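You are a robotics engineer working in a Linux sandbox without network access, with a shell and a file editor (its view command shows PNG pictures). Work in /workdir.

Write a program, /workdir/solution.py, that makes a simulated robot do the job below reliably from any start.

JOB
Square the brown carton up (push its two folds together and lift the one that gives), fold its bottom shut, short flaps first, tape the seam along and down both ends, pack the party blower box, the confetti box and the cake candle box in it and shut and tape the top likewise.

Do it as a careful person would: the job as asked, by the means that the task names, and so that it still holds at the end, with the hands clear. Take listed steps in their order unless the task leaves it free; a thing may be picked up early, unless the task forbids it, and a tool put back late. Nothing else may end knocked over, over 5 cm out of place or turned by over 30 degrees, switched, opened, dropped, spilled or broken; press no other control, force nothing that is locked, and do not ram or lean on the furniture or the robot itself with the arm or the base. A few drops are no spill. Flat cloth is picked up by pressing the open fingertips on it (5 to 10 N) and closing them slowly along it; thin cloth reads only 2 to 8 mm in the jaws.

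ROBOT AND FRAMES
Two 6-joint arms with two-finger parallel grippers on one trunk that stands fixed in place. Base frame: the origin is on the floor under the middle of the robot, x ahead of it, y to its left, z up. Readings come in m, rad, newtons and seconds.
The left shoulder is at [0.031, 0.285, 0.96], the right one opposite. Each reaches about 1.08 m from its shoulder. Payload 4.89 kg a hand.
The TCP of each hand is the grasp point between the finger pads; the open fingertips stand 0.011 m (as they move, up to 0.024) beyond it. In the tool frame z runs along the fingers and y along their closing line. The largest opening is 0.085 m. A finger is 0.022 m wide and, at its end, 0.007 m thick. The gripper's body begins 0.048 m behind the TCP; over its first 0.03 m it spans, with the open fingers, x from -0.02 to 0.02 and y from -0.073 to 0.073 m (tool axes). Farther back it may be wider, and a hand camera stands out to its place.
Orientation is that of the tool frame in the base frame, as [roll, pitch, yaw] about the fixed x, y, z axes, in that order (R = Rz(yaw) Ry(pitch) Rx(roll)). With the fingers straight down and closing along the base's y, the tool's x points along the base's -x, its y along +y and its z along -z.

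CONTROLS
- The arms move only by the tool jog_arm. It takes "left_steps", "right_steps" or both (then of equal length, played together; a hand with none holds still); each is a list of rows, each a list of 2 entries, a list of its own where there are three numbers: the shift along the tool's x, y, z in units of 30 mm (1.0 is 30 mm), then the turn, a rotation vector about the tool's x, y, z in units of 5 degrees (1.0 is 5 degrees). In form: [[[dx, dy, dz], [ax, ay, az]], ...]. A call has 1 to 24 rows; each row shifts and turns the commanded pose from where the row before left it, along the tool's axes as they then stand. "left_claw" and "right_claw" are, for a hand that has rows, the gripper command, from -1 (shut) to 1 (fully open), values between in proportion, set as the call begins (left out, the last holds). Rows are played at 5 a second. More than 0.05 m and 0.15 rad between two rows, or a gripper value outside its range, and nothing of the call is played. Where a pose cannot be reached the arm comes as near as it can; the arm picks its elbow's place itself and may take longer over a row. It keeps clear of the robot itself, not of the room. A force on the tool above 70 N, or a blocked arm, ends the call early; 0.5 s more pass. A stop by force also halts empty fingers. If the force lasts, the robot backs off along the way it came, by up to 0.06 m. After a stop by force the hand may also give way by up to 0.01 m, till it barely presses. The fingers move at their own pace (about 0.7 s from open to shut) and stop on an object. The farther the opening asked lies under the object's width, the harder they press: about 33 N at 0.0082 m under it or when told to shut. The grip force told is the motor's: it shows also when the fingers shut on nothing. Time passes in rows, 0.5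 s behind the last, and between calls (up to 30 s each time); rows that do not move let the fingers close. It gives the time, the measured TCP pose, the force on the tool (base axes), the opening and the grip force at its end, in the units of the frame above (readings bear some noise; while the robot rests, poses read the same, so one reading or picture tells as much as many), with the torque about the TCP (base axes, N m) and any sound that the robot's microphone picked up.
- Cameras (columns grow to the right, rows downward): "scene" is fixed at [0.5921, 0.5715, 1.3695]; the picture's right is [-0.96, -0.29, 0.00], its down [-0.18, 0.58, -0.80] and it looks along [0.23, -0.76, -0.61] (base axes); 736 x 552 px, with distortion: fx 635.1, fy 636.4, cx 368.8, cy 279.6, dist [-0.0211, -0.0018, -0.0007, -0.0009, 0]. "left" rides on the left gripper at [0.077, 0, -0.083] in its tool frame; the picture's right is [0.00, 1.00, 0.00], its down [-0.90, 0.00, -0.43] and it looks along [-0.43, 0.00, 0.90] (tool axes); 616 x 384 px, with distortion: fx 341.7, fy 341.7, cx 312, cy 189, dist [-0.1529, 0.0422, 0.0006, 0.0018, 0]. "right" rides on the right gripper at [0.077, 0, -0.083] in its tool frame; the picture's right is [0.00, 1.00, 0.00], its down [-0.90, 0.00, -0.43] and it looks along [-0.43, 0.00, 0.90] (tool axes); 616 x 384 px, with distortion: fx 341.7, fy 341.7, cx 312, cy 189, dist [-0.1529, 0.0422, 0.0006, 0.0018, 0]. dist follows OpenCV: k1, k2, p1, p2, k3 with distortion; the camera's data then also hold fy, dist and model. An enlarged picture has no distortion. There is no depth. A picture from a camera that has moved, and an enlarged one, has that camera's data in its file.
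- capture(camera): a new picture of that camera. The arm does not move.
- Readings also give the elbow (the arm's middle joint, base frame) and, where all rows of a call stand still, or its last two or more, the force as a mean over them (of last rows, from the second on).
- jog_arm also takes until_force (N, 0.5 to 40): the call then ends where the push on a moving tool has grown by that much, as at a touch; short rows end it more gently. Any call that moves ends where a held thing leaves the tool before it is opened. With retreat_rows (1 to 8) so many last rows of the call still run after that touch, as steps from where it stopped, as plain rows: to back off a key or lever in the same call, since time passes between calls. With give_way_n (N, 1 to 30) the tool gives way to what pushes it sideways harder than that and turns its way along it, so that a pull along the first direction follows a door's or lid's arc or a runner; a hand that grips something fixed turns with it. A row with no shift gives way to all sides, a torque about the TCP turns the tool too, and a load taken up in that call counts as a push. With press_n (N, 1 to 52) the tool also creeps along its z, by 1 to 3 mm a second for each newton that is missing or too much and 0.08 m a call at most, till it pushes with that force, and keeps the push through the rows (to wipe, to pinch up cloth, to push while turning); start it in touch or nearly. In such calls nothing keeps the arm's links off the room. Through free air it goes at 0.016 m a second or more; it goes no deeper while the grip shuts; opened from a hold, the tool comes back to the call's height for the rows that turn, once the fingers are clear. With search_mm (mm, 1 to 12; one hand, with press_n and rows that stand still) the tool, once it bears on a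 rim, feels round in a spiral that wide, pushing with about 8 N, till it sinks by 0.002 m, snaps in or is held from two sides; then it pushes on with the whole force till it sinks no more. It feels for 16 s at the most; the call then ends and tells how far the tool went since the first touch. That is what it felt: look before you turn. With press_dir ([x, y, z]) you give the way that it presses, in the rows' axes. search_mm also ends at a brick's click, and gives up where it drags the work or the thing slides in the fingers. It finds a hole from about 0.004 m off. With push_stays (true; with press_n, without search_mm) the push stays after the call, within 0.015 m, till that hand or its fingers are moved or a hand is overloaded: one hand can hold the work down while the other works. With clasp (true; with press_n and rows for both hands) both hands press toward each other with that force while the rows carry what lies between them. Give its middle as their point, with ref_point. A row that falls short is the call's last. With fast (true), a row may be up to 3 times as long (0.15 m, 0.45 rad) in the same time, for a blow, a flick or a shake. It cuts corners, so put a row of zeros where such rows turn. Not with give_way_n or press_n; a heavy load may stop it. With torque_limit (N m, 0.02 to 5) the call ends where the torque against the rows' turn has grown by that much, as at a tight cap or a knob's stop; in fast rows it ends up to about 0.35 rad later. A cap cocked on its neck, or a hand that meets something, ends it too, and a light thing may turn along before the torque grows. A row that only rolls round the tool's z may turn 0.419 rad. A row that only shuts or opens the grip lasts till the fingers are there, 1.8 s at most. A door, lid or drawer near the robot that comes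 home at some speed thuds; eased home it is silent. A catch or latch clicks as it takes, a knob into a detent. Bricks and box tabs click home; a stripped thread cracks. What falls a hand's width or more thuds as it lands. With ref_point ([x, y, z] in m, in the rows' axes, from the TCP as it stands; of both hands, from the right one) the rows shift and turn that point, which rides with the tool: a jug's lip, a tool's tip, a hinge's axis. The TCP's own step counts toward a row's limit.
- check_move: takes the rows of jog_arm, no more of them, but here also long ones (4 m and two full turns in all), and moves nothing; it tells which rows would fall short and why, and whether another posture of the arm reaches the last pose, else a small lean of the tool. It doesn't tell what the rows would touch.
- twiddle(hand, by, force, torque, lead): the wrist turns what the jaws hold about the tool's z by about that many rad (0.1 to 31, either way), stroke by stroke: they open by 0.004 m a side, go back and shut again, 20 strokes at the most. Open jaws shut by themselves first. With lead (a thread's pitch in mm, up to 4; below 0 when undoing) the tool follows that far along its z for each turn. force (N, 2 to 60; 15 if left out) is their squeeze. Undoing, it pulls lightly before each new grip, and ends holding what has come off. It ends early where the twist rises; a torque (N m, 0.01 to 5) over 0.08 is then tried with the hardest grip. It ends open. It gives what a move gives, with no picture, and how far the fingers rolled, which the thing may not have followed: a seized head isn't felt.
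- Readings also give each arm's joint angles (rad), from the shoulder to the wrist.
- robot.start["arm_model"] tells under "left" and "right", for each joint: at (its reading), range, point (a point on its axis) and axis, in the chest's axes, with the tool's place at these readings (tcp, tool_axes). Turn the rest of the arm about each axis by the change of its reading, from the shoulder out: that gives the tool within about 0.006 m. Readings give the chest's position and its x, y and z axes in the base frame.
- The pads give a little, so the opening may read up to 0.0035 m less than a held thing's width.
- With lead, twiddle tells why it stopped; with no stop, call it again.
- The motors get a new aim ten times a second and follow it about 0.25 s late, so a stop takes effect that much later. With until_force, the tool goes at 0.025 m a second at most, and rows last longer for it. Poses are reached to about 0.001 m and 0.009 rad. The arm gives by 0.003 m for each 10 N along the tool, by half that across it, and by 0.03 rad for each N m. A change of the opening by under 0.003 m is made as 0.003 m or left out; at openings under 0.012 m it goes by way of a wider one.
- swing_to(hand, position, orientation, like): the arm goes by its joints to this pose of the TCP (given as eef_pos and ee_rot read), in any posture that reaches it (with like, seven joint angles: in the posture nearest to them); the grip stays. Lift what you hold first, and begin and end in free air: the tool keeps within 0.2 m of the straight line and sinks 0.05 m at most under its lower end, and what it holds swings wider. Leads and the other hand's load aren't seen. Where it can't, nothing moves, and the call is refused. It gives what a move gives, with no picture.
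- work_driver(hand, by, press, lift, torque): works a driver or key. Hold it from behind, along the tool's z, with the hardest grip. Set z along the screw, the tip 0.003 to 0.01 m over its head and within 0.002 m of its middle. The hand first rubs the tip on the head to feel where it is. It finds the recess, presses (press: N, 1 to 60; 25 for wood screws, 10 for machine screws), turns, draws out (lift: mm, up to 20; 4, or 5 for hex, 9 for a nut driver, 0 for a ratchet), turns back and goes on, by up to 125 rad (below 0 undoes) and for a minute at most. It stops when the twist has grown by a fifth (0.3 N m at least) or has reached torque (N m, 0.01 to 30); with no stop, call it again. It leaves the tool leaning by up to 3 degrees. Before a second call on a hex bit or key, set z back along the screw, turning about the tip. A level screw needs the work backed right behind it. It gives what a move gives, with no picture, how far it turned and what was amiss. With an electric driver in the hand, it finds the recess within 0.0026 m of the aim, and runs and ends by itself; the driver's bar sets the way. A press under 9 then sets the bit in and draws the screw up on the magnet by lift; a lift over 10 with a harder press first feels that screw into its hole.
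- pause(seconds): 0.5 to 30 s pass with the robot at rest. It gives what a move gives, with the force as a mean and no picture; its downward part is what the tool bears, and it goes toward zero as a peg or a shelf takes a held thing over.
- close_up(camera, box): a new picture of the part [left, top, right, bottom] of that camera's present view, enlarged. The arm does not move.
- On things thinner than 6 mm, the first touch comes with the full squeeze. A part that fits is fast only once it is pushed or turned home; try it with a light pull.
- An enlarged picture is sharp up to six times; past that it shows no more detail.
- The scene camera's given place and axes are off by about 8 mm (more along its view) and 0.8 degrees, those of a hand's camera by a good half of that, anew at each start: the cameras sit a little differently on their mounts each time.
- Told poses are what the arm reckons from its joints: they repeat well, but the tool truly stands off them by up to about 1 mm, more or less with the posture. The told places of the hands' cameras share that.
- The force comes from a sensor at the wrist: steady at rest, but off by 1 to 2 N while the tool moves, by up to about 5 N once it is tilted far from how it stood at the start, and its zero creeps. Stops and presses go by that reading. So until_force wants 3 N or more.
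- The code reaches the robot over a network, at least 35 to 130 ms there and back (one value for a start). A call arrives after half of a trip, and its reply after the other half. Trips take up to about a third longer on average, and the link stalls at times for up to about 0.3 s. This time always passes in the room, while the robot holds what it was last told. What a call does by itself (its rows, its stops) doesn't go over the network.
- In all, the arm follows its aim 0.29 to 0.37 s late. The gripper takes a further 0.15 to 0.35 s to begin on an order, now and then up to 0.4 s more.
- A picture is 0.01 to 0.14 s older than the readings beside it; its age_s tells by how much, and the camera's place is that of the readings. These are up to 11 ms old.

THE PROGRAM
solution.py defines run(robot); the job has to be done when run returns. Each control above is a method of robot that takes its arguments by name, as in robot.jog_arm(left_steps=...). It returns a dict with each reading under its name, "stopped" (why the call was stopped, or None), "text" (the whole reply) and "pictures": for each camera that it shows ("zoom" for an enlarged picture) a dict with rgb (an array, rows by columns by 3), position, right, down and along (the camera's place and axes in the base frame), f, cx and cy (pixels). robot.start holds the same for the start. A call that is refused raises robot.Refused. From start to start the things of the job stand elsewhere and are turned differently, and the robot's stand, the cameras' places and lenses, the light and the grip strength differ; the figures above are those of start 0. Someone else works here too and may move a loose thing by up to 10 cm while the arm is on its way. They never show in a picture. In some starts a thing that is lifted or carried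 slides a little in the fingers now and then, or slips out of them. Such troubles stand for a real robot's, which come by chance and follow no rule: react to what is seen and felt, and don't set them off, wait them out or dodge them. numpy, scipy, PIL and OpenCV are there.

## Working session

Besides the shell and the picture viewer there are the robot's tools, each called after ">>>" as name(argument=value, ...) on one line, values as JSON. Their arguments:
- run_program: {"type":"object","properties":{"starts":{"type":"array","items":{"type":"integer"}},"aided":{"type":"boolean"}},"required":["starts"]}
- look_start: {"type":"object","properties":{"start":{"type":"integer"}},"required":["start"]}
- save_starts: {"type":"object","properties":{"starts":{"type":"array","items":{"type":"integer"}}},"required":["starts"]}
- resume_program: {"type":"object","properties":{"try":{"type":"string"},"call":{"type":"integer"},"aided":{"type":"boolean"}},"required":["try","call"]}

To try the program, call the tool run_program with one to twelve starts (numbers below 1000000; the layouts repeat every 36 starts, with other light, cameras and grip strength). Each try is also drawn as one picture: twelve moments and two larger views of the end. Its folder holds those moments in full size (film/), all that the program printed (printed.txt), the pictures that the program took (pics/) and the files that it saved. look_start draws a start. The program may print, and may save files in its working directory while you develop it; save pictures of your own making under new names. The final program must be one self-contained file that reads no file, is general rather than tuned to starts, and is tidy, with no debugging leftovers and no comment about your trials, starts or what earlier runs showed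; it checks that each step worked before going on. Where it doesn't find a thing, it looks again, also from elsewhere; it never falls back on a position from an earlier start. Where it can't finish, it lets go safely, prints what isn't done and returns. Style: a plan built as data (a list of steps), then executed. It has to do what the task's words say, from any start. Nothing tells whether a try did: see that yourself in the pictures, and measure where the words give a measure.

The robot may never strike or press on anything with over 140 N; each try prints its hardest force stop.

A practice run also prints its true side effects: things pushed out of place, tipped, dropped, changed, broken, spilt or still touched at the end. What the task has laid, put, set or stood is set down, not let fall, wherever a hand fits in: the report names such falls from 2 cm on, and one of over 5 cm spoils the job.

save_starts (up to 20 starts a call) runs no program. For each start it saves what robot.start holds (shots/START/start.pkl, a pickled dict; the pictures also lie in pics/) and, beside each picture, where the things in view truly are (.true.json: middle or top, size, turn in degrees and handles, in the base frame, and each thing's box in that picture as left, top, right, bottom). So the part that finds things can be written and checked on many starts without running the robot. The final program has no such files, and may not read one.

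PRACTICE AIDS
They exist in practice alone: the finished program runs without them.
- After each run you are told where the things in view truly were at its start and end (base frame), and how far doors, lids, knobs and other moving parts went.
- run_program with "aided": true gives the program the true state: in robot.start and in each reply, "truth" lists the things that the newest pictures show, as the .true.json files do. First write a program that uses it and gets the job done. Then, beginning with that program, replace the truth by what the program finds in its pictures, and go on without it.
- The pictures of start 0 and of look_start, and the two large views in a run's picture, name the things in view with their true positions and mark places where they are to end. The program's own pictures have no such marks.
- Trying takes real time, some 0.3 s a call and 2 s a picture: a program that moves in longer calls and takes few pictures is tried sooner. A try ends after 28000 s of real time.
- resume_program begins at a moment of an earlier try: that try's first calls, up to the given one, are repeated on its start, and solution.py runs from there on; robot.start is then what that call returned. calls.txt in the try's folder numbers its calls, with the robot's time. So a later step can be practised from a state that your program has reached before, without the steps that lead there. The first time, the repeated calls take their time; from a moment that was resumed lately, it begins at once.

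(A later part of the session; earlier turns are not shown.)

```bash
cd /workdir && wc -l src/*.py && diff -r dev/src_066 src | head -300
```

```text
  208 src/a_geo.py
  195 src/b_motion.py
  151 src/c_world.py
  410 src/d_vision.py
  140 src/e_job.py
  697 src/f_steps.py
   61 src/g_main.py
 1862 total
diff -r dev/src_066/c_world.py src/c_world.py
8a9
> BOX_RESTS = FLAT, ON_SIDE, ON_END = turn(), turn(x=90), turn(y=-90)
96,98c97,99
<     """The level frame of a box that lies flat or on its side, with its length, width and height in that frame."""
<     length, width, height = BOXES[name]
<     return (pose, length, width, height) if pose[2, 2] > 0.7 else (pose @ turn(x=-90), length, height, width)
---
>     """A box's frame with z out of the face that is on top, and its length, width and height in that frame."""
>     rest = max(BOX_RESTS, key=lambda rest: (pose @ inverse(rest))[2, 2])
>     return pose @ inverse(rest), *np.abs(rest[:3, :3] @ BOXES[name])
diff -r dev/src_066/d_vision.py src/d_vision.py
82,84c82,83
<         pixels = np.clip(self.pixels(np.vstack(solids)) * 8, -30000, 30000).astype(np.int32)
<         for part in np.split(pixels, np.cumsum([len(solid) for solid in solids])[:-1]):
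<             cv2.fillConvexPoly(mask, cv2.convexHull(part), 1, shift=3)
---
>         for solid in solids:
>             cv2.fillConvexPoly(mask, cv2.convexHull(np.clip(self.pixels(solid) * 8, -30000, 30000).astype(np.int32)), 1, shift=3)
101a101,116
>     def patches(self, name):
>         """The outlines of the patches of a thing's colour."""
>         mask = cv2.morphologyEx(np.uint8(self.colour(name) * self.telling > 0.5), cv2.MORPH_CLOSE, np.ones((9, 9)))
>         return cv2.findContours(mask, cv2.RETR_EXTERNAL, cv2.CHAIN_APPROX_SIMPLE)[0]
> 
>     def box_evidence(self, name):
>         """A box's patches are filled in for its labels. Its sides may lie in deep shade, so its top has a second map that tells more against it."""
>         filled = np.zeros(self.rgb.shape[:2], np.uint8)
>         for patch in self.patches(name):
>             cv2.fillConvexPoly(filled, cv2.convexHull(patch), 1)
>         own = np.maximum(self.colour(name), cv2.erode(filled, np.ones((5, 5))))
>         table = self.colour("table") * ramp(self.light, 0.15, 0.05)
>         others = np.maximum.reduce([self.colour(other) for other in ("board", "carton", *BOXES) if other != name] + [table])
>         against = (1 - own) * others * (1 - self.screen)
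>         return [np.float32(image * self.telling) for image in (own - SIDEW * against, -(1 - SIDEW) * against)]
> 
105c120
<         The second map is for a part that hides the thing's colour: a box's label or the gun's side plate.
---
>         The second map is for the gun's side plate, where that hides its colour.
107d121
<         own = self.colour(name)
109,112c123,125
<             table = self.colour("table") * ramp(self.light, 0.15, 0.05)
<             against = np.maximum.reduce([self.colour(other) for other in ("board", "carton", *BOXES) if other != name] + [table])
<         else:
<             against = np.maximum(self.colour("table"), 0.15) if name == "board" else 1.0
---
>             return self.box_evidence(name)
>         own = self.colour(name)
>         against = np.maximum(self.colour("table"), 0.15) if name == "board" else 1.0
116a130
> SIDEW = 0.4
146,147c160,161
<         body, label = corners_of(box_block(name, thing)), apply(thing, CORNERS * BOXES[name] * (0.42, 0.23, 0.23))
<         return [[body], [label * (1, 1, 0) + UP * body[:, 2].max()]]
---
>         body = corners_of(box_block(name, thing))
>         return [[body], [body[np.argsort(body[:, 2])[4:]]]]
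164a179,181
>     def in_sight(image):
>         return [image, -image] if name == "gun" else [image]
> 
173,174c190
<         matches = [tally(values, [view], [[colour, -colour]]) / max(400.0, tally(values, [view], [[view.telling, -view.telling]]))
<                    for view, colour in zip(views, colours)]
---
>         matches = [tally(values, [view], [in_sight(colour)]) / max(400.0, tally(values, [view], [in_sight(view.telling)])) for view, colour in zip(views, colours)]
176c192
<     starts = sorted(np.array(starts, float), key=partial(tally, maps=[[-colour, colour] for colour in colours]))
---
>     starts = sorted(np.array(starts, float), key=partial(tally, maps=[in_sight(-colour) for colour in colours]))
324,326c340,350
< def box_rests(name, floor):
<     """A box flat and on its side, at that height over the table."""
<     return [shift(z=floor + BOXES[name][2] / 2), shift(z=floor + BOXES[name][1] / 2) @ turn(x=90)]
---
> def find_tumbled(views, name, near, plates):
>     """The best fit of a box near that point: flat, on its side or on its end, at any height and tilt."""
>     def placed(rest, values):
>         return flat_pose(*values[:4]) @ turn(*np.clip(values[4:], -40, 40)) @ rest
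> 
>     def between(view, plate):
>         return np.prod(apply(inverse(plate.pose), [view.pose[:3, 3], near])[:, 1]) < 0
>     views = [view.screened([plate for plate in plates if between(view, plate)]) for view in views]
>     starts = [(*way, z, 0, 0) for z in TABLE + np.array([0.02, 0.05, 0.08])
>               for way in all_ways(place for place in blobs(views, name, z + 0.01, most=1) if np.linalg.norm(place - near[:2]) < 0.08)]
>     return max((fit_shape(views, name, partial(placed, rest), starts, (0.008, 0.008, 6, 0.008, 6, 6)) for rest in BOX_RESTS), key=lambda fit: fit.score)
```

```bash
cd /workdir && cat src/a_geo.py src/b_motion.py
```

```text
"""Square up a flat carton, close and tape its bottom, pack three boxes, close and tape its top.

Poses are 4 x 4 matrices in the base frame, lengths are in metres and angles in degrees.
"""
import re
from collections import Counter, namedtuple
from copy import copy
from dataclasses import dataclass, replace
from functools import partial
from itertools import compress, product

import cv2
import numpy as np
from scipy.optimize import least_squares
from scipy.spatial.transform import Rotation

HANDS = ("left", "right")
UP = np.array([0.0, 0.0, 1.0])
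TABLE = 0.74


class Trouble(Exception):
    """A move or a step did not come out as it should."""


# ---------------------------------------------------------------- geometry

def sin(angle):
    return np.sin(np.radians(angle))


def cos(angle):
    return np.cos(np.radians(angle))


def unit(vector):
    vector = np.asarray(vector, float)
    return vector / np.linalg.norm(vector, axis=-1, keepdims=True)


def wrap(angle, period=360.0):
    return (angle + period / 2) % period - period / 2


def pose_of(point=(0, 0, 0), axes=np.eye(3)):
    pose = np.eye(4)
    pose[:3, :3], pose[:3, 3] = axes, point
    return pose


def shift(x=0.0, y=0.0, z=0.0):
    return pose_of((x, y, z))


def turn(x=0.0, y=0.0, z=0.0):
    """The turn by a rotation vector."""
    return pose_of(axes=cv2.Rodrigues(np.radians([x, y, z]).astype(float))[0])


def flat_pose(x, y, heading, z=TABLE):
    return shift(x, y, z) @ turn(z=heading)


def heading_of(pose):
    return np.degrees(np.arctan2(pose[1, 0], pose[0, 0]))


def place_of(pose):
    return pose[0, 3], pose[1, 3], heading_of(pose)


def inverse(pose):
    return pose_of(-pose[:3, :3].T @ pose[:3, 3], pose[:3, :3].T)


def apply(pose, points):
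    return np.asarray(points, float) @ pose[:3, :3].T + pose[:3, 3]


def aim(point, along, side, tip=0.0):
    """The tool pose with its fingers along one way, its camera to one side and, so far ahead, this point."""
    z = unit(along)
    x = unit(np.asarray(side, float) - z * np.dot(side, z))
    return pose_of(np.asarray(point, float) - tip * z, np.column_stack([x, np.cross(z, x), z]))


def turn_between(a, b):
    return Rotation.from_matrix(a[:3, :3].T @ b[:3, :3]).as_rotvec(degrees=True)


def apart(a, b):
    """Distance and angle between two poses."""
    return np.linalg.norm(a[:3, 3] - b[:3, 3]), np.linalg.norm(turn_between(a, b))


def blend(a, b, share):
    return shift(*(b[:3, 3] - a[:3, 3]) * share) @ a @ turn(*turn_between(a, b) * share)


Block = namedtuple("Block", "pose half")
RING = np.array([(a, b, 0) for a, b in product(np.linspace(-1, 1, 13), repeat=2) if max(abs(a), abs(b)) == 1])


def distance_to(block, points):
    """Signed distance of points from a block."""
    over = np.abs(apply(inverse(block.pose), points)) - block.half
    return np.linalg.norm(np.maximum(over, 0), axis=-1) + np.minimum(over.max(axis=-1), 0)


def footprint(block):
    """Points round a block's outline, just over the table."""
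    return apply(block.pose, RING * block.half) * [1, 1, 0] + UP * (TABLE + 0.005)


def gap_between(a, b):
    return min(distance_to(a, footprint(b)).min(), distance_to(b, footprint(a)).min())


# ---------------------------------------------------------------- kinematics

SHOULDER = np.array([0.06, -0.42, 0.96])
UPPER_ARM, FOREARM, WRIST_SIDE, WRIST_OUT, HAND = 0.425, 0.392, 0.134, 0.1, 0.242
JOINT_LOW = np.array([-2.9, -1.6, 0.22, -1.1, 0.25, -3.02])
JOINT_HIGH = np.array([2.9, 1.9, 2.8, 4.7, 2.89, 3.02])
MIRROR = {"left": np.diag([1.0, -1.0, 1.0, 1.0]), "right": np.eye(4)}


def other_than(hand):
    return HANDS[1 - HANDS.index(hand)]


def fingertip(opening):
    """How far the fingertips stand beyond the TCP."""
    return 0.024 - 0.013 * (opening / 0.085) ** 2


def joints_for(hand, pose):
    """The six joint angles (rad) of a tool pose, or None where it is out of reach."""
    tool = MIRROR[hand] @ pose @ MIRROR[hand]
    x_tool, z_tool = tool[:3, 0], tool[:3, 2]
    wrist = tool[:3, 3] - HAND * z_tool - SHOULDER
    radius = np.hypot(wrist[0], wrist[1])
    if radius < 0.25:
        return None
    pan = np.arctan2(wrist[1], wrist[0]) - np.arcsin(WRIST_SIDE / radius)
    out, side = np.array([np.cos(pan), np.sin(pan), 0]), np.array([-np.sin(pan), np.cos(pan), 0])
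    pitch = np.arctan2(-z_tool @ out, -z_tool[2])
    link = np.cos(pitch) * out - np.sin(pitch) * UP
    far, high = (wrist - WRIST_OUT * link) @ out, (wrist - WRIST_OUT * link)[2]
    bend = (far ** 2 + high ** 2 - UPPER_ARM ** 2 - FOREARM ** 2) / (2 * UPPER_ARM * FOREARM)
    if abs(bend) > 1:
        return None
    elbow = np.arccos(bend)
    lift = np.arctan2(far, high) - np.arctan2(FOREARM * np.sin(elbow), UPPER_ARM + FOREARM * bend)
    roll = np.arctan2(np.cross(-link, x_tool) @ z_tool, -link @ x_tool)
    angles = np.array([pan, lift, elbow, lift + elbow - pitch, np.arccos(np.clip(z_tool @ side, -1, 1)), roll])
    return angles if np.all((angles > JOINT_LOW) & (angles < JOINT_HIGH)) else None


def arm_at(hand, angles):
    """The tool pose at these joint angles and the points along the arm from the shoulder to the wrist."""
    pan, lift, elbow, nod, swing, roll = angles
    out, side = np.array([np.cos(pan), np.sin(pan), 0]), np.array([-np.sin(pan), np.cos(pan), 0])
    pitch = lift + elbow - nod
    upper = SHOULDER + UPPER_ARM * (np.sin(lift) * out + np.cos(lift) * UP)
    fore = upper + FOREARM * (np.sin(lift + elbow) * out + np.cos(lift + elbow) * UP)
    link = np.cos(pitch) * out - np.sin(pitch) * UP
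    wrist = fore + WRIST_SIDE * side + WRIST_OUT * link
    z_tool = -(np.sin(pitch) * out + np.cos(pitch) * UP) * np.sin(swing) + side * np.cos(swing)
    x_tool = -link * np.cos(roll) - np.cross(z_tool, link) * np.sin(roll)
    tool = aim(wrist + HAND * z_tool, z_tool, x_tool)
    points = [SHOULDER + WRIST_SIDE * side, upper + WRIST_SIDE * side, upper, fore, fore + WRIST_SIDE * side, wrist]
    return MIRROR[hand] @ tool @ MIRROR[hand], apply(MIRROR[hand], points)


def reaches(hand, poses):
    """Whether the arm can follow these poses without a leap of its joints."""
    angles = [joints_for(hand, pose) for pose in poses]
    return all(q is not None for q in angles) and all(np.abs(a - b).max() < 2 for a, b in zip(angles, angles[1:]))


def balls(start, end, radius, count):
    return np.column_stack([np.linspace(start, end, count), np.full(count, radius)])


def moved_balls(pose, some):
    return np.column_stack([apply(pose, some[:, :3]), some[:, 3]])


def gripper_balls(opening, fingers=True):
    """Balls (x, y, z, radius) that fill the gripper and its camera, in the tool frame."""
    tip, knuckle = fingertip(opening), 0.042 + 0.013 * min(1, opening / 0.05)
    parts = [balls((0, 0, -0.26), (0, 0, -0.11), 0.04, 6), balls((-0.04, 0, -0.11), (0.085, 0, -0.098), 0.018, 6)]
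    for way in (1, -1):
        parts.append(balls((0, way * 0.02, -0.08), (0, way * knuckle, -0.062), 0.019, 3))
        parts.append(balls((0, way * (opening / 2 + 0.012), tip - 0.045), (0, way * (opening / 2 + 0.004), tip - 0.009), 0.009, 3 * fingers))
    return np.vstack(parts)


def arm_balls(hand, angles, carried):
    """Balls that fill the arm and what it carries, in the base frame."""
    tool, points = arm_at(hand, angles)
    links = zip(points, points[1:], (0.055, 0.058, 0.04, 0.042, 0.042), (7, 3, 9, 4, 3))
    return np.vstack([balls(*link) for link in links] + [moved_balls(tool, carried)])


def gap_of_balls(a, b):
    return (np.linalg.norm(a[:, None, :3] - b[None, :, :3], axis=2) - a[:, None, 3] - b[None, :, 3]).min()


# ---------------------------------------------------------------- motion

REST = {"left": aim((0.48, 0.30, 1.12), -UP, (-1, 0, 0)), "right": aim((0.48, -0.50, 1.12), -UP, (-1, 0, 0))}


def rows_along(poses):
    return [[((inverse(a) @ b)[:3, 3] / 0.03).tolist(), (turn_between(a, b) / 5).tolist()] for a, b in zip(poses, poses[1:])]


class Arms:
    """Both arms: paths of poses, moves through free air, pushes and grips."""

    def __init__(self, robot, obstacles):
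        self.robot, self.obstacles, self.reading = robot, obstacles, robot.start
        self.aimed = {hand: self.pose(hand) for hand in HANDS}
        self.holding = {}
        self.load = {hand: np.zeros((0, 4)) for hand in HANDS}

    def pose(self, hand):
        return pose_of(self.reading[hand + "_eef_pos"], Rotation.from_euler("xyz", self.reading[hand + "_ee_rot"]).as_matrix())

    def force(self, hand):
        return np.array(self.reading[hand + "_wrist_force"], float)

    def opening(self, hand):
        return self.reading[hand + "_grip_width"]

    def joints(self, hand):
        return np.array(self.reading[hand + "_joint angles"], float)[[0, 1, 3, 4, 5, 6]]

    def carried(self, hand):
        return np.vstack([gripper_balls(self.opening(hand)), self.load[hand]])

    def forget_aims(self):
        self.aimed = {hand: self.pose(hand) for hand in HANDS}

    def follow(self, step=0.03, swing=7.0, rest=0, grips=None, until=None, **paths):
        """Takes the hands through their poses, side by side. Returns whether a touch ended it."""
        paths = {hand: path if isinstance(path, list) else [path] for hand, path in paths.items()}
        dense = {hand: [self.aimed[hand]] for hand in paths}
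        for goals in zip(*paths.values()):
            spans = np.array([apart(dense[hand][-1], goal) for hand, goal in zip(paths, goals)]) / (step, swing)
            count = max(1, int(np.ceil(spans.max() - 1e-6)))
            for hand, goal in zip(paths, goals):
                start = dense[hand][-1]
                dense[hand] += [blend(start, goal, (k + 1) / count) for k in range(count)]
        ahead = {hand: poses[1:] + [poses[-1]] * rest for hand, poses in dense.items()}
        options = {hand + "_claw": float(np.clip(width / 0.0425 - 1, -1, 1)) for hand, width in (grips or {}).items()}
        if until:
            options["until_force"] = until
        while any(ahead.values()):
            played = self.play({hand: poses[:24] for hand, poses in ahead.items()}, options)
            if played is None:
                return True
            ahead = {hand: poses[played:] for hand, poses in ahead.items()}
        return False

    def play(self, paths, options):
        """One call of the robot. Returns how many rows are done with, or None after a touch."""
        rows = {hand + "_steps": rows_along([self.aimed[hand]] + poses) for hand, poses in paths.items()}
        try:
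            self.reading = self.robot.jog_arm(**rows, **options)
        except self.robot.Refused as refusal:
            raise Trouble(f"a move was refused: {refusal}") from refusal
        stop = self.reading["stopped"]
        left = re.search(r"row (\d+) \((\w+) hand\): the held thing left", stop or "")
        for hand, (what, least) in list(self.holding.items()):
            if self.opening(hand) < least or (left and left[2] == hand):
                self.note_empty(hand)
                raise Trouble(f"{what} has slipped out of the fingers")
        if not stop and "short" not in self.reading["text"]:
            self.aimed.update({hand: poses[-1] for hand, poses in paths.items()})
            return len(next(iter(paths.values())))
        self.forget_aims()
        if stop and "as much as was asked" in stop:
            return None
        if left:
            return max(1, int(left[1]) - 2)
        raise Trouble(f"a move ended early: {stop or 'out of reach'}")

    def approach(self, newtons=12, **paths):
        """Goes the last stretch toward a thing, ready to stop."""
        if self.follow(step=0.02, until=newtons, **paths):
            raise Trouble("a hand has met something on its way in")

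    def nudge(self, step=0.03, **shifts):
        self.follow(step=step, **{hand: shift(*way) @ self.aimed[hand] for hand, way in shifts.items()})

    def grip(self, **widths):
        self.follow(rest=4, grips=widths, **{hand: self.aimed[hand] for hand in widths})

    def take(self, hand, width, least, most, what):
        """Closes the fingers to that width and checks that the thing is between them."""
        self.grip(**{hand: width})
        found = self.opening(hand)
        if not least < found < most:
            self.grip(**{hand: found + 0.025})
            raise Trouble(f"{what} was not between the fingers, which read {found:.3f} m")
        self.holding[hand] = (what, least)

    def note_empty(self, hand):
        self.holding.pop(hand, None)
        self.load[hand] = np.zeros((0, 4))

    def release(self, hand, width):
        self.note_empty(hand)
        self.grip(**{hand: width})

    def push(self, newtons, within, give=0.0004, zero=None, **ways):
        """Advances hands along their ways till each bears with that force, or keeps on bearing with most of it; give is in m per newton."""
        zero = zero or {hand: self.force(hand) for hand in ways}
        gone, nearly = dict.fromkeys(ways, 0.0), 0
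        while max(gone.values()) < within:
            lack = {hand: newtons + (self.force(hand) - zero[hand]) @ way for hand, way in ways.items()}
            nearly += max(lack.values()) < 0.45 * newtons
            if max(lack.values()) < 0.15 * newtons or nearly > 4:
                return
            strides = {hand: float(np.clip(lack[hand] * give, 0, 0.007)) for hand in ways}
            self.follow(step=0.004, rest=1, **{hand: shift(*way * strides[hand]) @ self.aimed[hand] for hand, way in ways.items()})
            gone = {hand: gone[hand] + strides[hand] for hand in ways}
        raise Trouble("a push met nothing")

    def gaps(self, hand, postures):
        """The least gaps between the arm in these postures and the room, and between it and the other arm."""
        other = other_than(hand)
        beside, carried = arm_balls(other, self.joints(other), self.carried(other)), self.carried(hand)
        own = np.vstack([arm_balls(hand, angles, carried) for angles in postures])
        room = min((distance_to(block, own[:, :3]) - own[:, 3]).min() for block in self.obstacles())
        return room, gap_of_balls(own, beside) - 0.01

    def fits(self, hand, pose, gap=0.02):
        angles = joints_for(hand, pose)
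        return angles is not None and min(self.gaps(hand, [angles])) > gap

    def allowed(self, hand, postures):
        """Whether the robot itself finds the arm clear of the other one along this way."""
        picks = np.unique(np.linspace(0, len(postures) - 1, 24).round().astype(int))
        rows = rows_along([self.aimed[hand]] + [arm_at(hand, postures[pick])[0] for pick in picks])
        try:
            return "short" not in self.robot.check_move(**{hand + "_steps": rows})["text"]
        except self.robot.Refused:
            return False

    def way_to(self, hand, goal):
        """Joint angles along a clear way: the straight one, or else a higher one or one by the arm's own side."""
        start, end = self.joints(hand), joints_for(hand, goal)
        if end is None:
            raise Trouble(f"the {hand} hand cannot reach where it has to go")
        wanted = min(0.035, min(self.gaps(hand, [start, end])) - 0.004)
        middle = REST[hand][:3, 3] + (0.05, 0, 0.1)

        def raised(pose, lift, share):
            return joints_for(hand, shift(*lift * UP + share * (middle - pose[:3, 3])) @ pose)

        tight, detours = [], ((0, 0), (0.06, 0), (0.12, 0.15), (0.15, 0.4), (0, 0.4), (0.1, 0.8))
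        for a, b in sorted(product(range(len(detours)), repeat=2), key=sum):
            stops = [start, raised(self.pose(hand), *detours[a]) if a else start, raised(goal, *detours[b]), end]
            if any(stop is None for stop in stops):
                continue
            way = np.vstack([np.linspace(p, q, 2 + int(np.abs(q - p).max() / 0.1))[1:] for p, q in zip(stops, stops[1:])])
            room, between = self.gaps(hand, way)
            if min(room, between) < wanted:
                tight.append((min(room, between), between, way))
            elif between > 0.1 or self.allowed(hand, way):
                return way
        for gap, between, way in sorted(tight, key=lambda found: -found[0])[:6]:
            if gap > min(wanted, 0.0) and (between > 0.1 or self.allowed(hand, way)):
                return way
        raise Trouble(f"the {hand} hand has no clear way")

    def travel(self, hand, goal, grip=None):
        """Goes through free air by the joints."""
        poses, kept = [arm_at(hand, angles)[0] for angles in self.way_to(hand, goal)], [self.aimed[hand]]
        for pose, after in zip(poses, poses[1:]):
            far, angle = apart(kept[-1], after)
            if far > 0.04 or angle > 8:
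                kept.append(pose)
        self.follow(step=0.045, swing=8.3, grips=None if grip is None else {hand: grip}, **{hand: kept[1:] + [goal]})

    def back_off(self, hand):
        """Draws the hand back along its fingers and then up, till it is clear of the things."""
        way = [self.pose(hand)]
        for stride in [-0.02 * way[0][:3, 2]] * 2 + [0.03 * UP] * 8:
            here, further = joints_for(hand, way[-1]), shift(*stride) @ way[-1]
            if here is None or self.gaps(hand, [here])[0] > 0.02 or joints_for(hand, further) is None:
                break
            way.append(further)
        self.follow(step=0.02, **{hand: way})

    def retire(self, *hands):
        for hand in hands:
            if apart(self.aimed[hand], REST[hand])[0] > 0.01:
                self.travel(hand, REST[hand])
```

```bash
cd /workdir && cat src/c_world.py src/e_job.py src/g_main.py
```

```text
# ---------------------------------------------------------------- the things

LONG, SHORT, WALL, FLAP, CARD = 0.223, 0.153, 0.101, 0.076, 0.0035
FRONT, LEFT, BACK, RIGHT = range(4)
BOXES = {"party blower box": (0.12, 0.05, 0.035), "confetti box": (0.08, 0.052, 0.032),
         "cake candle box": (0.09, 0.045, 0.024)}
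BOX_RESTS = FLAT, ON_SIDE, ON_END = turn(), turn(x=90), turn(y=-90)
BOARD = (0.17, 0.28, 0.011)
TABLE_CORNER = 0.07

# The tape gun's frame lies in its roller, with x from the handle to the roller and y toward the roll.
GUN_HEIGHT, ROLLER, ROLL = 0.029, 0.012, 0.0535
GUN_MIDDLE, GUN_HOLD = np.array([-0.13, 0.05, 0]), shift(-0.195, 0.033)
GUN_GRIP = GUN_HOLD @ turn(y=-45) @ turn(x=180)
GUN_BALLS = np.vstack([balls((-0.28, 0.033, 0), (-0.16, 0.033, 0), 0.018, 5), balls((-0.06, 0.02, 0), (-0.005, 0.005, 0), 0.03, 3),
                       [(-0.1035, 0.059, 0, 0.058)]])


@dataclass(frozen=True)
class Carton:
    """The carton as a tube of four walls, with the flaps of the end that is being worked on.

    Its frame lies on the table under its middle, with y along the long walls. Standing, the end that
    is worked on is on top; lying, it points along -x and the back wall is the roof.
    """
    x: float
    y: float
    heading: float
    corner: float = 2.0
    flaps: tuple = (0.0, 0.0, 0.0, 0.0)
    lying: bool = True
    sealed: bool = False

    @property
    def frame(self):
        return flat_pose(self.x, self.y, self.heading)

    @property
    def half_depth(self):
        return SHORT / 2 * sin(self.corner)

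    @property
    def skew(self):
        """How far the front wall's middle lies to the left of the carton's."""
        return SHORT / 2 * cos(self.corner)

    @property
    def middle(self):
        return self.half_depth + CARD / 2 if self.lying else WALL / 2 + (CARD if self.sealed else FLAP)

    @property
    def rim(self):
        return self.middle + WALL / 2

    @property
    def body(self):
        """The frame in the middle of the tube, with z out of the end that is worked on."""
        return self.frame @ shift(z=self.middle) @ turn(y=-90 * self.lying)

    @property
    def block(self):
        ahead = WALL / 2 + FLAP * max(0.0, cos(min(np.abs(self.flaps))))
        behind = WALL / 2 + (CARD if self.sealed else FLAP)
        flare = FLAP * max(0.0, sin(-min(self.flaps)))
        half = np.array([self.half_depth + CARD + flare, LONG / 2 + abs(self.skew), (ahead + behind) / 2])
        return Block(self.body @ shift(z=(ahead - behind) / 2), half)

    def plates(self):
        """The walls and the flaps as thin blocks: x along the rim, y out of the carton, z away from the hinge."""
        plates, depth, skew = [], self.half_depth, self.skew
        walls = (((-depth, skew), 90, LONG), ((0, LONG / 2), self.corner - 90, SHORT),
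                 ((depth, -skew), -90, LONG), ((0, -LONG / 2), self.corner + 90, SHORT))
        for ((x, y), heading, width), fold in zip(walls, self.flaps):
            wall, hinge = self.body @ shift(x, y) @ turn(z=heading), WALL / 2 - (CARD if width == SHORT else 0)
            plates.append(Block(wall, np.array([width / 2, CARD / 2, hinge])))
            flap = np.array([width / 2 - (0.004 if width == SHORT else 0.002), CARD / 2, FLAP / 2])
            plates.append(Block(wall @ shift(z=hinge) @ turn(x=fold) @ shift(z=FLAP / 2), flap))
            plates.append(Block(wall @ shift(z=-hinge) @ turn(x=180 - 90 * self.sealed) @ shift(z=FLAP / 2), flap))
        return plates

    def at(self, frame, **changes):
        return replace(self, x=frame[0, 3], y=frame[1, 3], heading=heading_of(frame), **changes)


def gun_blocks(gun):
    return [Block(gun @ shift(-0.075, 0.05), np.array([0.088, 0.0625, GUN_HEIGHT])),
            Block(gun @ shift(-0.225, 0.033), np.array([0.07, 0.014, 0.018]))]


def box_block(name, pose):
    return Block(pose, np.array(BOXES[name]) / 2)


def as_it_lies(name, pose):
    """A box's frame with z out of the face that is on top, and its length, width and height in that frame."""
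    rest = max(BOX_RESTS, key=lambda rest: (pose @ inverse(rest))[2, 2])
    return pose @ inverse(rest), *np.abs(rest[:3, :3] @ BOXES[name])


class World:
    """Where the things were last seen."""

    def __init__(self):
        self.edge = self.left_end = self.board = self.gun = self.gun_home = self.carton = None
        self.other_states = []
        self.boxes = {}
        self.packed = []
        self.held = set()

    @property
    def stack(self):
        """How high the packed boxes stand over the table."""
        return CARD + 0.001 + sum(BOXES[name][2] for name in self.packed)

    @property
    def table(self):
        return Block(shift((self.edge or 0.5) + 0.4, 0, TABLE - 0.05), np.array([0.4, 1.0, 0.05]))

    def in_carton(self, pose):
        return self.carton.sealed and bool(np.all(np.abs(apply(inverse(self.carton.frame), pose[:3, 3])[:2]) < (SHORT / 2, LONG / 2)))

    def inside_table(self, points):
        """How far these points keep from the table's near edge, its left end and the round corner between them."""
        beyond = np.maximum([self.edge + TABLE_CORNER - points[:, 0], points[:, 1] + TABLE_CORNER - self.left_end], 0)
        return TABLE_CORNER - np.hypot(*beyond).max()

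    def floor_under(self, pose):
        """How high over the table a box rests at that place."""
        if self.in_carton(pose):
            return self.stack if abs(apply(inverse(self.carton.frame), pose[:3, 3])[1]) < 0.035 else CARD
        return BOARD[2] * np.all(np.abs(apply(inverse(self.board), pose[:3, 3])[:2]) < np.array(BOARD[:2]) / 2)

    def boxes_besides(self, name):
        return [box_block(other, pose) for other, pose in self.boxes.items() if other != name]

    def left_things(self):
        blocks = [box_block(name, pose) for name, pose in self.boxes.items() if name not in self.held]
        return blocks + ([] if self.board is None else [Block(self.board, np.array(BOARD) / 2)])

    def right_things(self):
        return [] if self.gun is None or "gun" in self.held else gun_blocks(self.gun)

    def obstacles(self):
        """The table, the strip behind the work where other things stand, the robot's stand and the things of the job."""
        blocks = [self.table, Block(shift(max(self.edge or 0.5, 0.57) + 0.62, 0, TABLE + 0.1), np.array([0.2, 0.6, 0.1])),
                  Block(shift(0.02, 0, 0.4), np.array([0.19, 0.56, 0.41]))]
        if self.carton is not None and "carton" not in self.held:
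            blocks += [state.block for state in (self.carton, *self.other_states)]
        return blocks + self.left_things() + self.right_things()


# ---------------------------------------------------------------- looking

CAMERA = pose_of((0.077, 0, -0.083), np.column_stack([(0, 1, 0), unit((-0.903, 0, -0.43)), unit((-0.43, 0, 0.903))]))
# Two rounds of views over the table: hand, target, and azimuth and elevation of the camera from there.
SURVEYS = ([("left", (0.80, 0.17), 180, 72), ("left", (0.80, 0.05), 115, 58), ("left", (0.80, 0.10), -125, 62),
            ("right", (0.78, -0.48), 180, 72), ("right", (0.80, -0.10), -150, 66), ("right", (0.78, -0.28), -105, 56),
            ("right", (0.78, -0.33), 125, 62)],
           [("left", (0.70, 0.20), 140, 78), ("left", (0.74, -0.05), 75, 66), ("left", (0.72, -0.20), 150, 84),
            ("right", (0.72, -0.22), -130, 84), ("right", (0.72, -0.58), -140, 70), ("right", (0.86, -0.52), 150, 60)])
FLAT_CARTON = Carton(0.8, -0.2, 0.0)
LEAST_SHARE, LEAST_MATCH = 0.56, 0.2


def view_pose(target, azimuth, elevation, distance):
    """The tool pose whose camera sees the target from there, clear of the fingers."""
    out = np.array([cos(azimuth), sin(azimuth), 0])
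    along = -out * cos(elevation - 5) - UP * sin(elevation - 5)
    right = np.cross(out, UP)
    eye = np.asarray(target) + distance * (out * cos(elevation) + UP * sin(elevation))
    return pose_of(eye, np.column_stack([right, np.cross(along, right), along])) @ inverse(CAMERA)


class Job:
    """What the steps share: the arms, the cameras and what is known of the things."""

    def __init__(self, robot):
        self.robot, self.world = robot, World()
        self.arms = Arms(robot, self.world.obstacles)
        self.mounts = dict.fromkeys(HANDS, TOLD_MOUNT)
        self.swatches = {hand: [] for hand in HANDS}
        self.put_down = self.gauge = None
        self.survey_turn = 0

    def view(self, hand):
        picture = self.robot.capture(camera=hand)["pictures"][hand]
        return View(picture, self.swatches[hand]).remounted(self.mounts[hand].error)

    def look(self, hand, target, azimuth, elevation, distance):
        """A list with the view of the target from there, or from as near there as the arm gets; empty if it gets nowhere near."""
        offsets = sorted(product((0, 15, -15, 30, -30, 50, -50), (0, 10, -10, 20), (0, 0.06)), key=lambda o: abs(o[0]) + 1.5 * abs(o[1]) + 300 * o[2])
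        for round_, up, away in offsets:
            pose = view_pose(target, azimuth + round_, min(88, elevation + up), distance + away)
            if self.arms.fits(hand, pose, 0.03):
                self.arms.travel(hand, pose, grip=0.085)
                return [self.view(hand)]
        return []

    def survey(self):
        """Finds all the things of the job, from a second round of views if one is missing, and from other sides after a failure."""
        views = {hand: [] for hand in HANDS}
        for places in SURVEYS:
            for hand, (x, y), azimuth, elevation in places:
                self.arms.retire(other_than(hand))
                views[hand] += self.look(hand, (x, y, TABLE), azimuth + self.survey_turn, elevation, 0.48)
            missing = self.find_things(views["left"], views["right"])
            if missing is None:
                self.survey_turn = 0
                return
        self.survey_turn = wrap(self.survey_turn + 25, 90)
        raise Trouble(f"the {missing} is not to be seen")

    def find_things(self, left, right):
        """Notes where these views show the things. Returns the name of the first that they do not show."""
        world = self.world
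        states = [world.carton or FLAT_CARTON] + world.other_states
        starts = [(x, y, states[0].heading + turned) for x, y in blobs(right, "carton", TABLE + states[0].middle) for turned in (-30, 0, 30)]
        if not self.note_carton(right, states, starts):
            return "carton"
        right = [view.remounted(self.mounts["right"].error) for view in right]
        views = [view.screened(world.carton.plates()) for view in left + right]
        if world.edge is None:
            world.edge, world.left_end = find_table(views)
        gun = search(right, "gun", GUN_RESTS, period=360, aheads=(-0.02, 0.1))
        boxes = {name: search(views, name, box_rests(name, BOARD[2])[:1]) for name in BOXES if name not in world.packed}
        for name, fit in {"gun": gun, **boxes}.items():
            if fit.match < LEAST_MATCH:
                return name
        near = [fit.thing for fit in boxes.values()] + ([] if world.board is None else [world.board])
        board = find_resting(views, "board", [shift(z=BOARD[2] / 2)], all_ways(pose[:2, 3] for pose in near))
        if board.match < LEAST_MATCH:
            return "board"
        world.gun, world.board = gun.thing, board.thing
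        for name, fit in boxes.items():
            world.boxes[name] = find_resting(views, name, box_rests(name, world.floor_under(fit.thing))[:1], [place_of(fit.thing)]).thing
        return None

    def note_carton(self, views, states, starts=()):
        """Takes the carton to be in the state that these views of the right hand bear out best, if they bear out any."""
        carton, mount, share = max((find_carton(views, state, self.mounts["right"], starts) for state in states), key=lambda found: found[2])
        if share > LEAST_SHARE:
            self.world.carton, self.world.other_states, self.mounts["right"] = carton, [], mount
        return share > LEAST_SHARE

    def see_carton(self, guess, *other_states, keep_left=False):
        """Finds the carton, which should be as guessed but may be in one of the other states. Returns the views."""
        self.world.carton, self.world.other_states = guess, list(other_states)
        if not keep_left:
            self.arms.retire("left")
        sides = ((-175, 60), (-110, 55)) if guess.lying else ((guess.heading - 125, 52), (guess.heading + 170, 62))
        for round_, up, away in ((0, 0, 0), (-20, 8, 0.07)):
            views = [view for azimuth, elevation in sides
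                     for view in self.look("right", guess.block.pose[:3, 3], azimuth + round_, elevation + up, (0.48 if guess.lying else 0.44) + away)]
            if views and self.note_carton(views, [guess, *other_states]):
                return views
        raise Trouble("the carton is not as it should be")

    def see_gun(self):
        """Takes a closer look at the tape gun on the table."""
        last = self.world.gun @ shift(*GUN_MIDDLE)
        views = self.look("right", apply(self.world.gun, (-0.185, 0.04, 0)), 180, 76, 0.38)
        fit = find_resting(views, "gun", GUN_RESTS, [place_of(last)])
        if fit.match < LEAST_MATCH or apart(last, fit.thing @ shift(*GUN_MIDDLE))[0] > 0.04:
            raise Trouble("the tape gun is not where it should be")
        self.world.gun = fit.thing

    def see_box(self, hand, name):
        """Takes a closer look at a box from where the hand hovers over it."""
        last = self.world.boxes[name]
        fit = find_resting([self.view(hand)], name, box_rests(name, self.world.floor_under(last)), [place_of(last)])
        if fit.match < LEAST_MATCH or apart(last, fit.thing)[0] > 0.022:
            raise Trouble(f"the {name} is not where it should be")
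        self.world.boxes[name] = fit.thing

    def gauge_gun(self):
        """Notes how the gun that has just been gripped shows in the hand."""
        view, gun = self.view("right"), self.arms.pose("right") @ inverse(GUN_GRIP)
        self.gauge = gun_gauge(view, gun, gun_marks(view, gun))
        if abs(self.gauge[-1] - HANDLE_FRONT) > 0.009:
            raise Trouble("the tape gun's handle is not gripped at the right place")

    def grip_on_gun(self, most_swivel):
        """The hand's pose in the held gun's frame, with any slide since it was gripped."""
        gripped = inverse(GUN_GRIP)
        in_hand, miss = slid_gun(self.view("right"), self.arms.pose("right"), gripped, self.gauge)
        far, angle = apart(gripped, in_hand)
        if miss > 0.0015 or angle > most_swivel:
            raise Trouble("the tape gun has swivelled in the fingers")
        return inverse(in_hand) if far > 0.005 else GUN_GRIP


# ---------------------------------------------------------------- the plan

# After a setback the robot lets go, looks at everything afresh and goes on from so many steps back.
Step = namedtuple("Step", "name act back", defaults=[0])
MOST_SETBACKS = 8


def shutting(end):
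    return [Step(f"fold the {end}'s short flaps", fold_short_flaps),
            Step(f"fold the {end}'s long flaps", fold_long_flaps),
            Step(f"tape the {end}", tape_seam),
            Step(f"put the tape gun back after the {end}", put_gun_back),
            Step(f"check the {end}'s tape", check_tape, back=2)]


PLAN = [
    Step("lay the flat carton ready", lay_ready),
    Step("square the carton up", square_up, back=1),
    Step("stand it up, bottom on top", stand_up),
    Step("make it stay square", true_up, back=1),
    *shutting("bottom"),
    Step("tip the carton on its side", tip_over),
    Step("stand it on its bottom", stand_up),
    Step("spread the long flaps", spread_long_flaps),
    *(Step("pack the " + name, partial(pack, name=name)) for name in BOXES),
    *shutting("top"),
    Step("take the hands away", lambda job: job.arms.retire(*HANDS)),
]


def make_safe(job):
    """Returns whether the hands could be emptied and taken away."""
    for _ in range(3):
        try:
            let_go(job)
            return True
        except Exception as trouble:
            print(f"While letting go: {trouble}.")
    return False


def run(robot):
    job, number, setbacks, unsure = Job(robot), 0, Counter(), True
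    while number < len(PLAN):
        step = PLAN[number]
        try:
            if unsure:
                job.survey()
            job.note(step.name)
            step.act(job)
            number, unsure = number + 1, False
        except Exception as trouble:
            print(f"Setback while trying to {step.name}: {trouble}.")
            setbacks[step.name] += 1
            if not make_safe(job) or setbacks[step.name] > MOST_SETBACKS:
                print("Not done: " + "; ".join(rest.name for rest in PLAN[number:]) + ".")
                return
            number, unsure = number - step.back, True
    print("The carton is packed and taped.")
```

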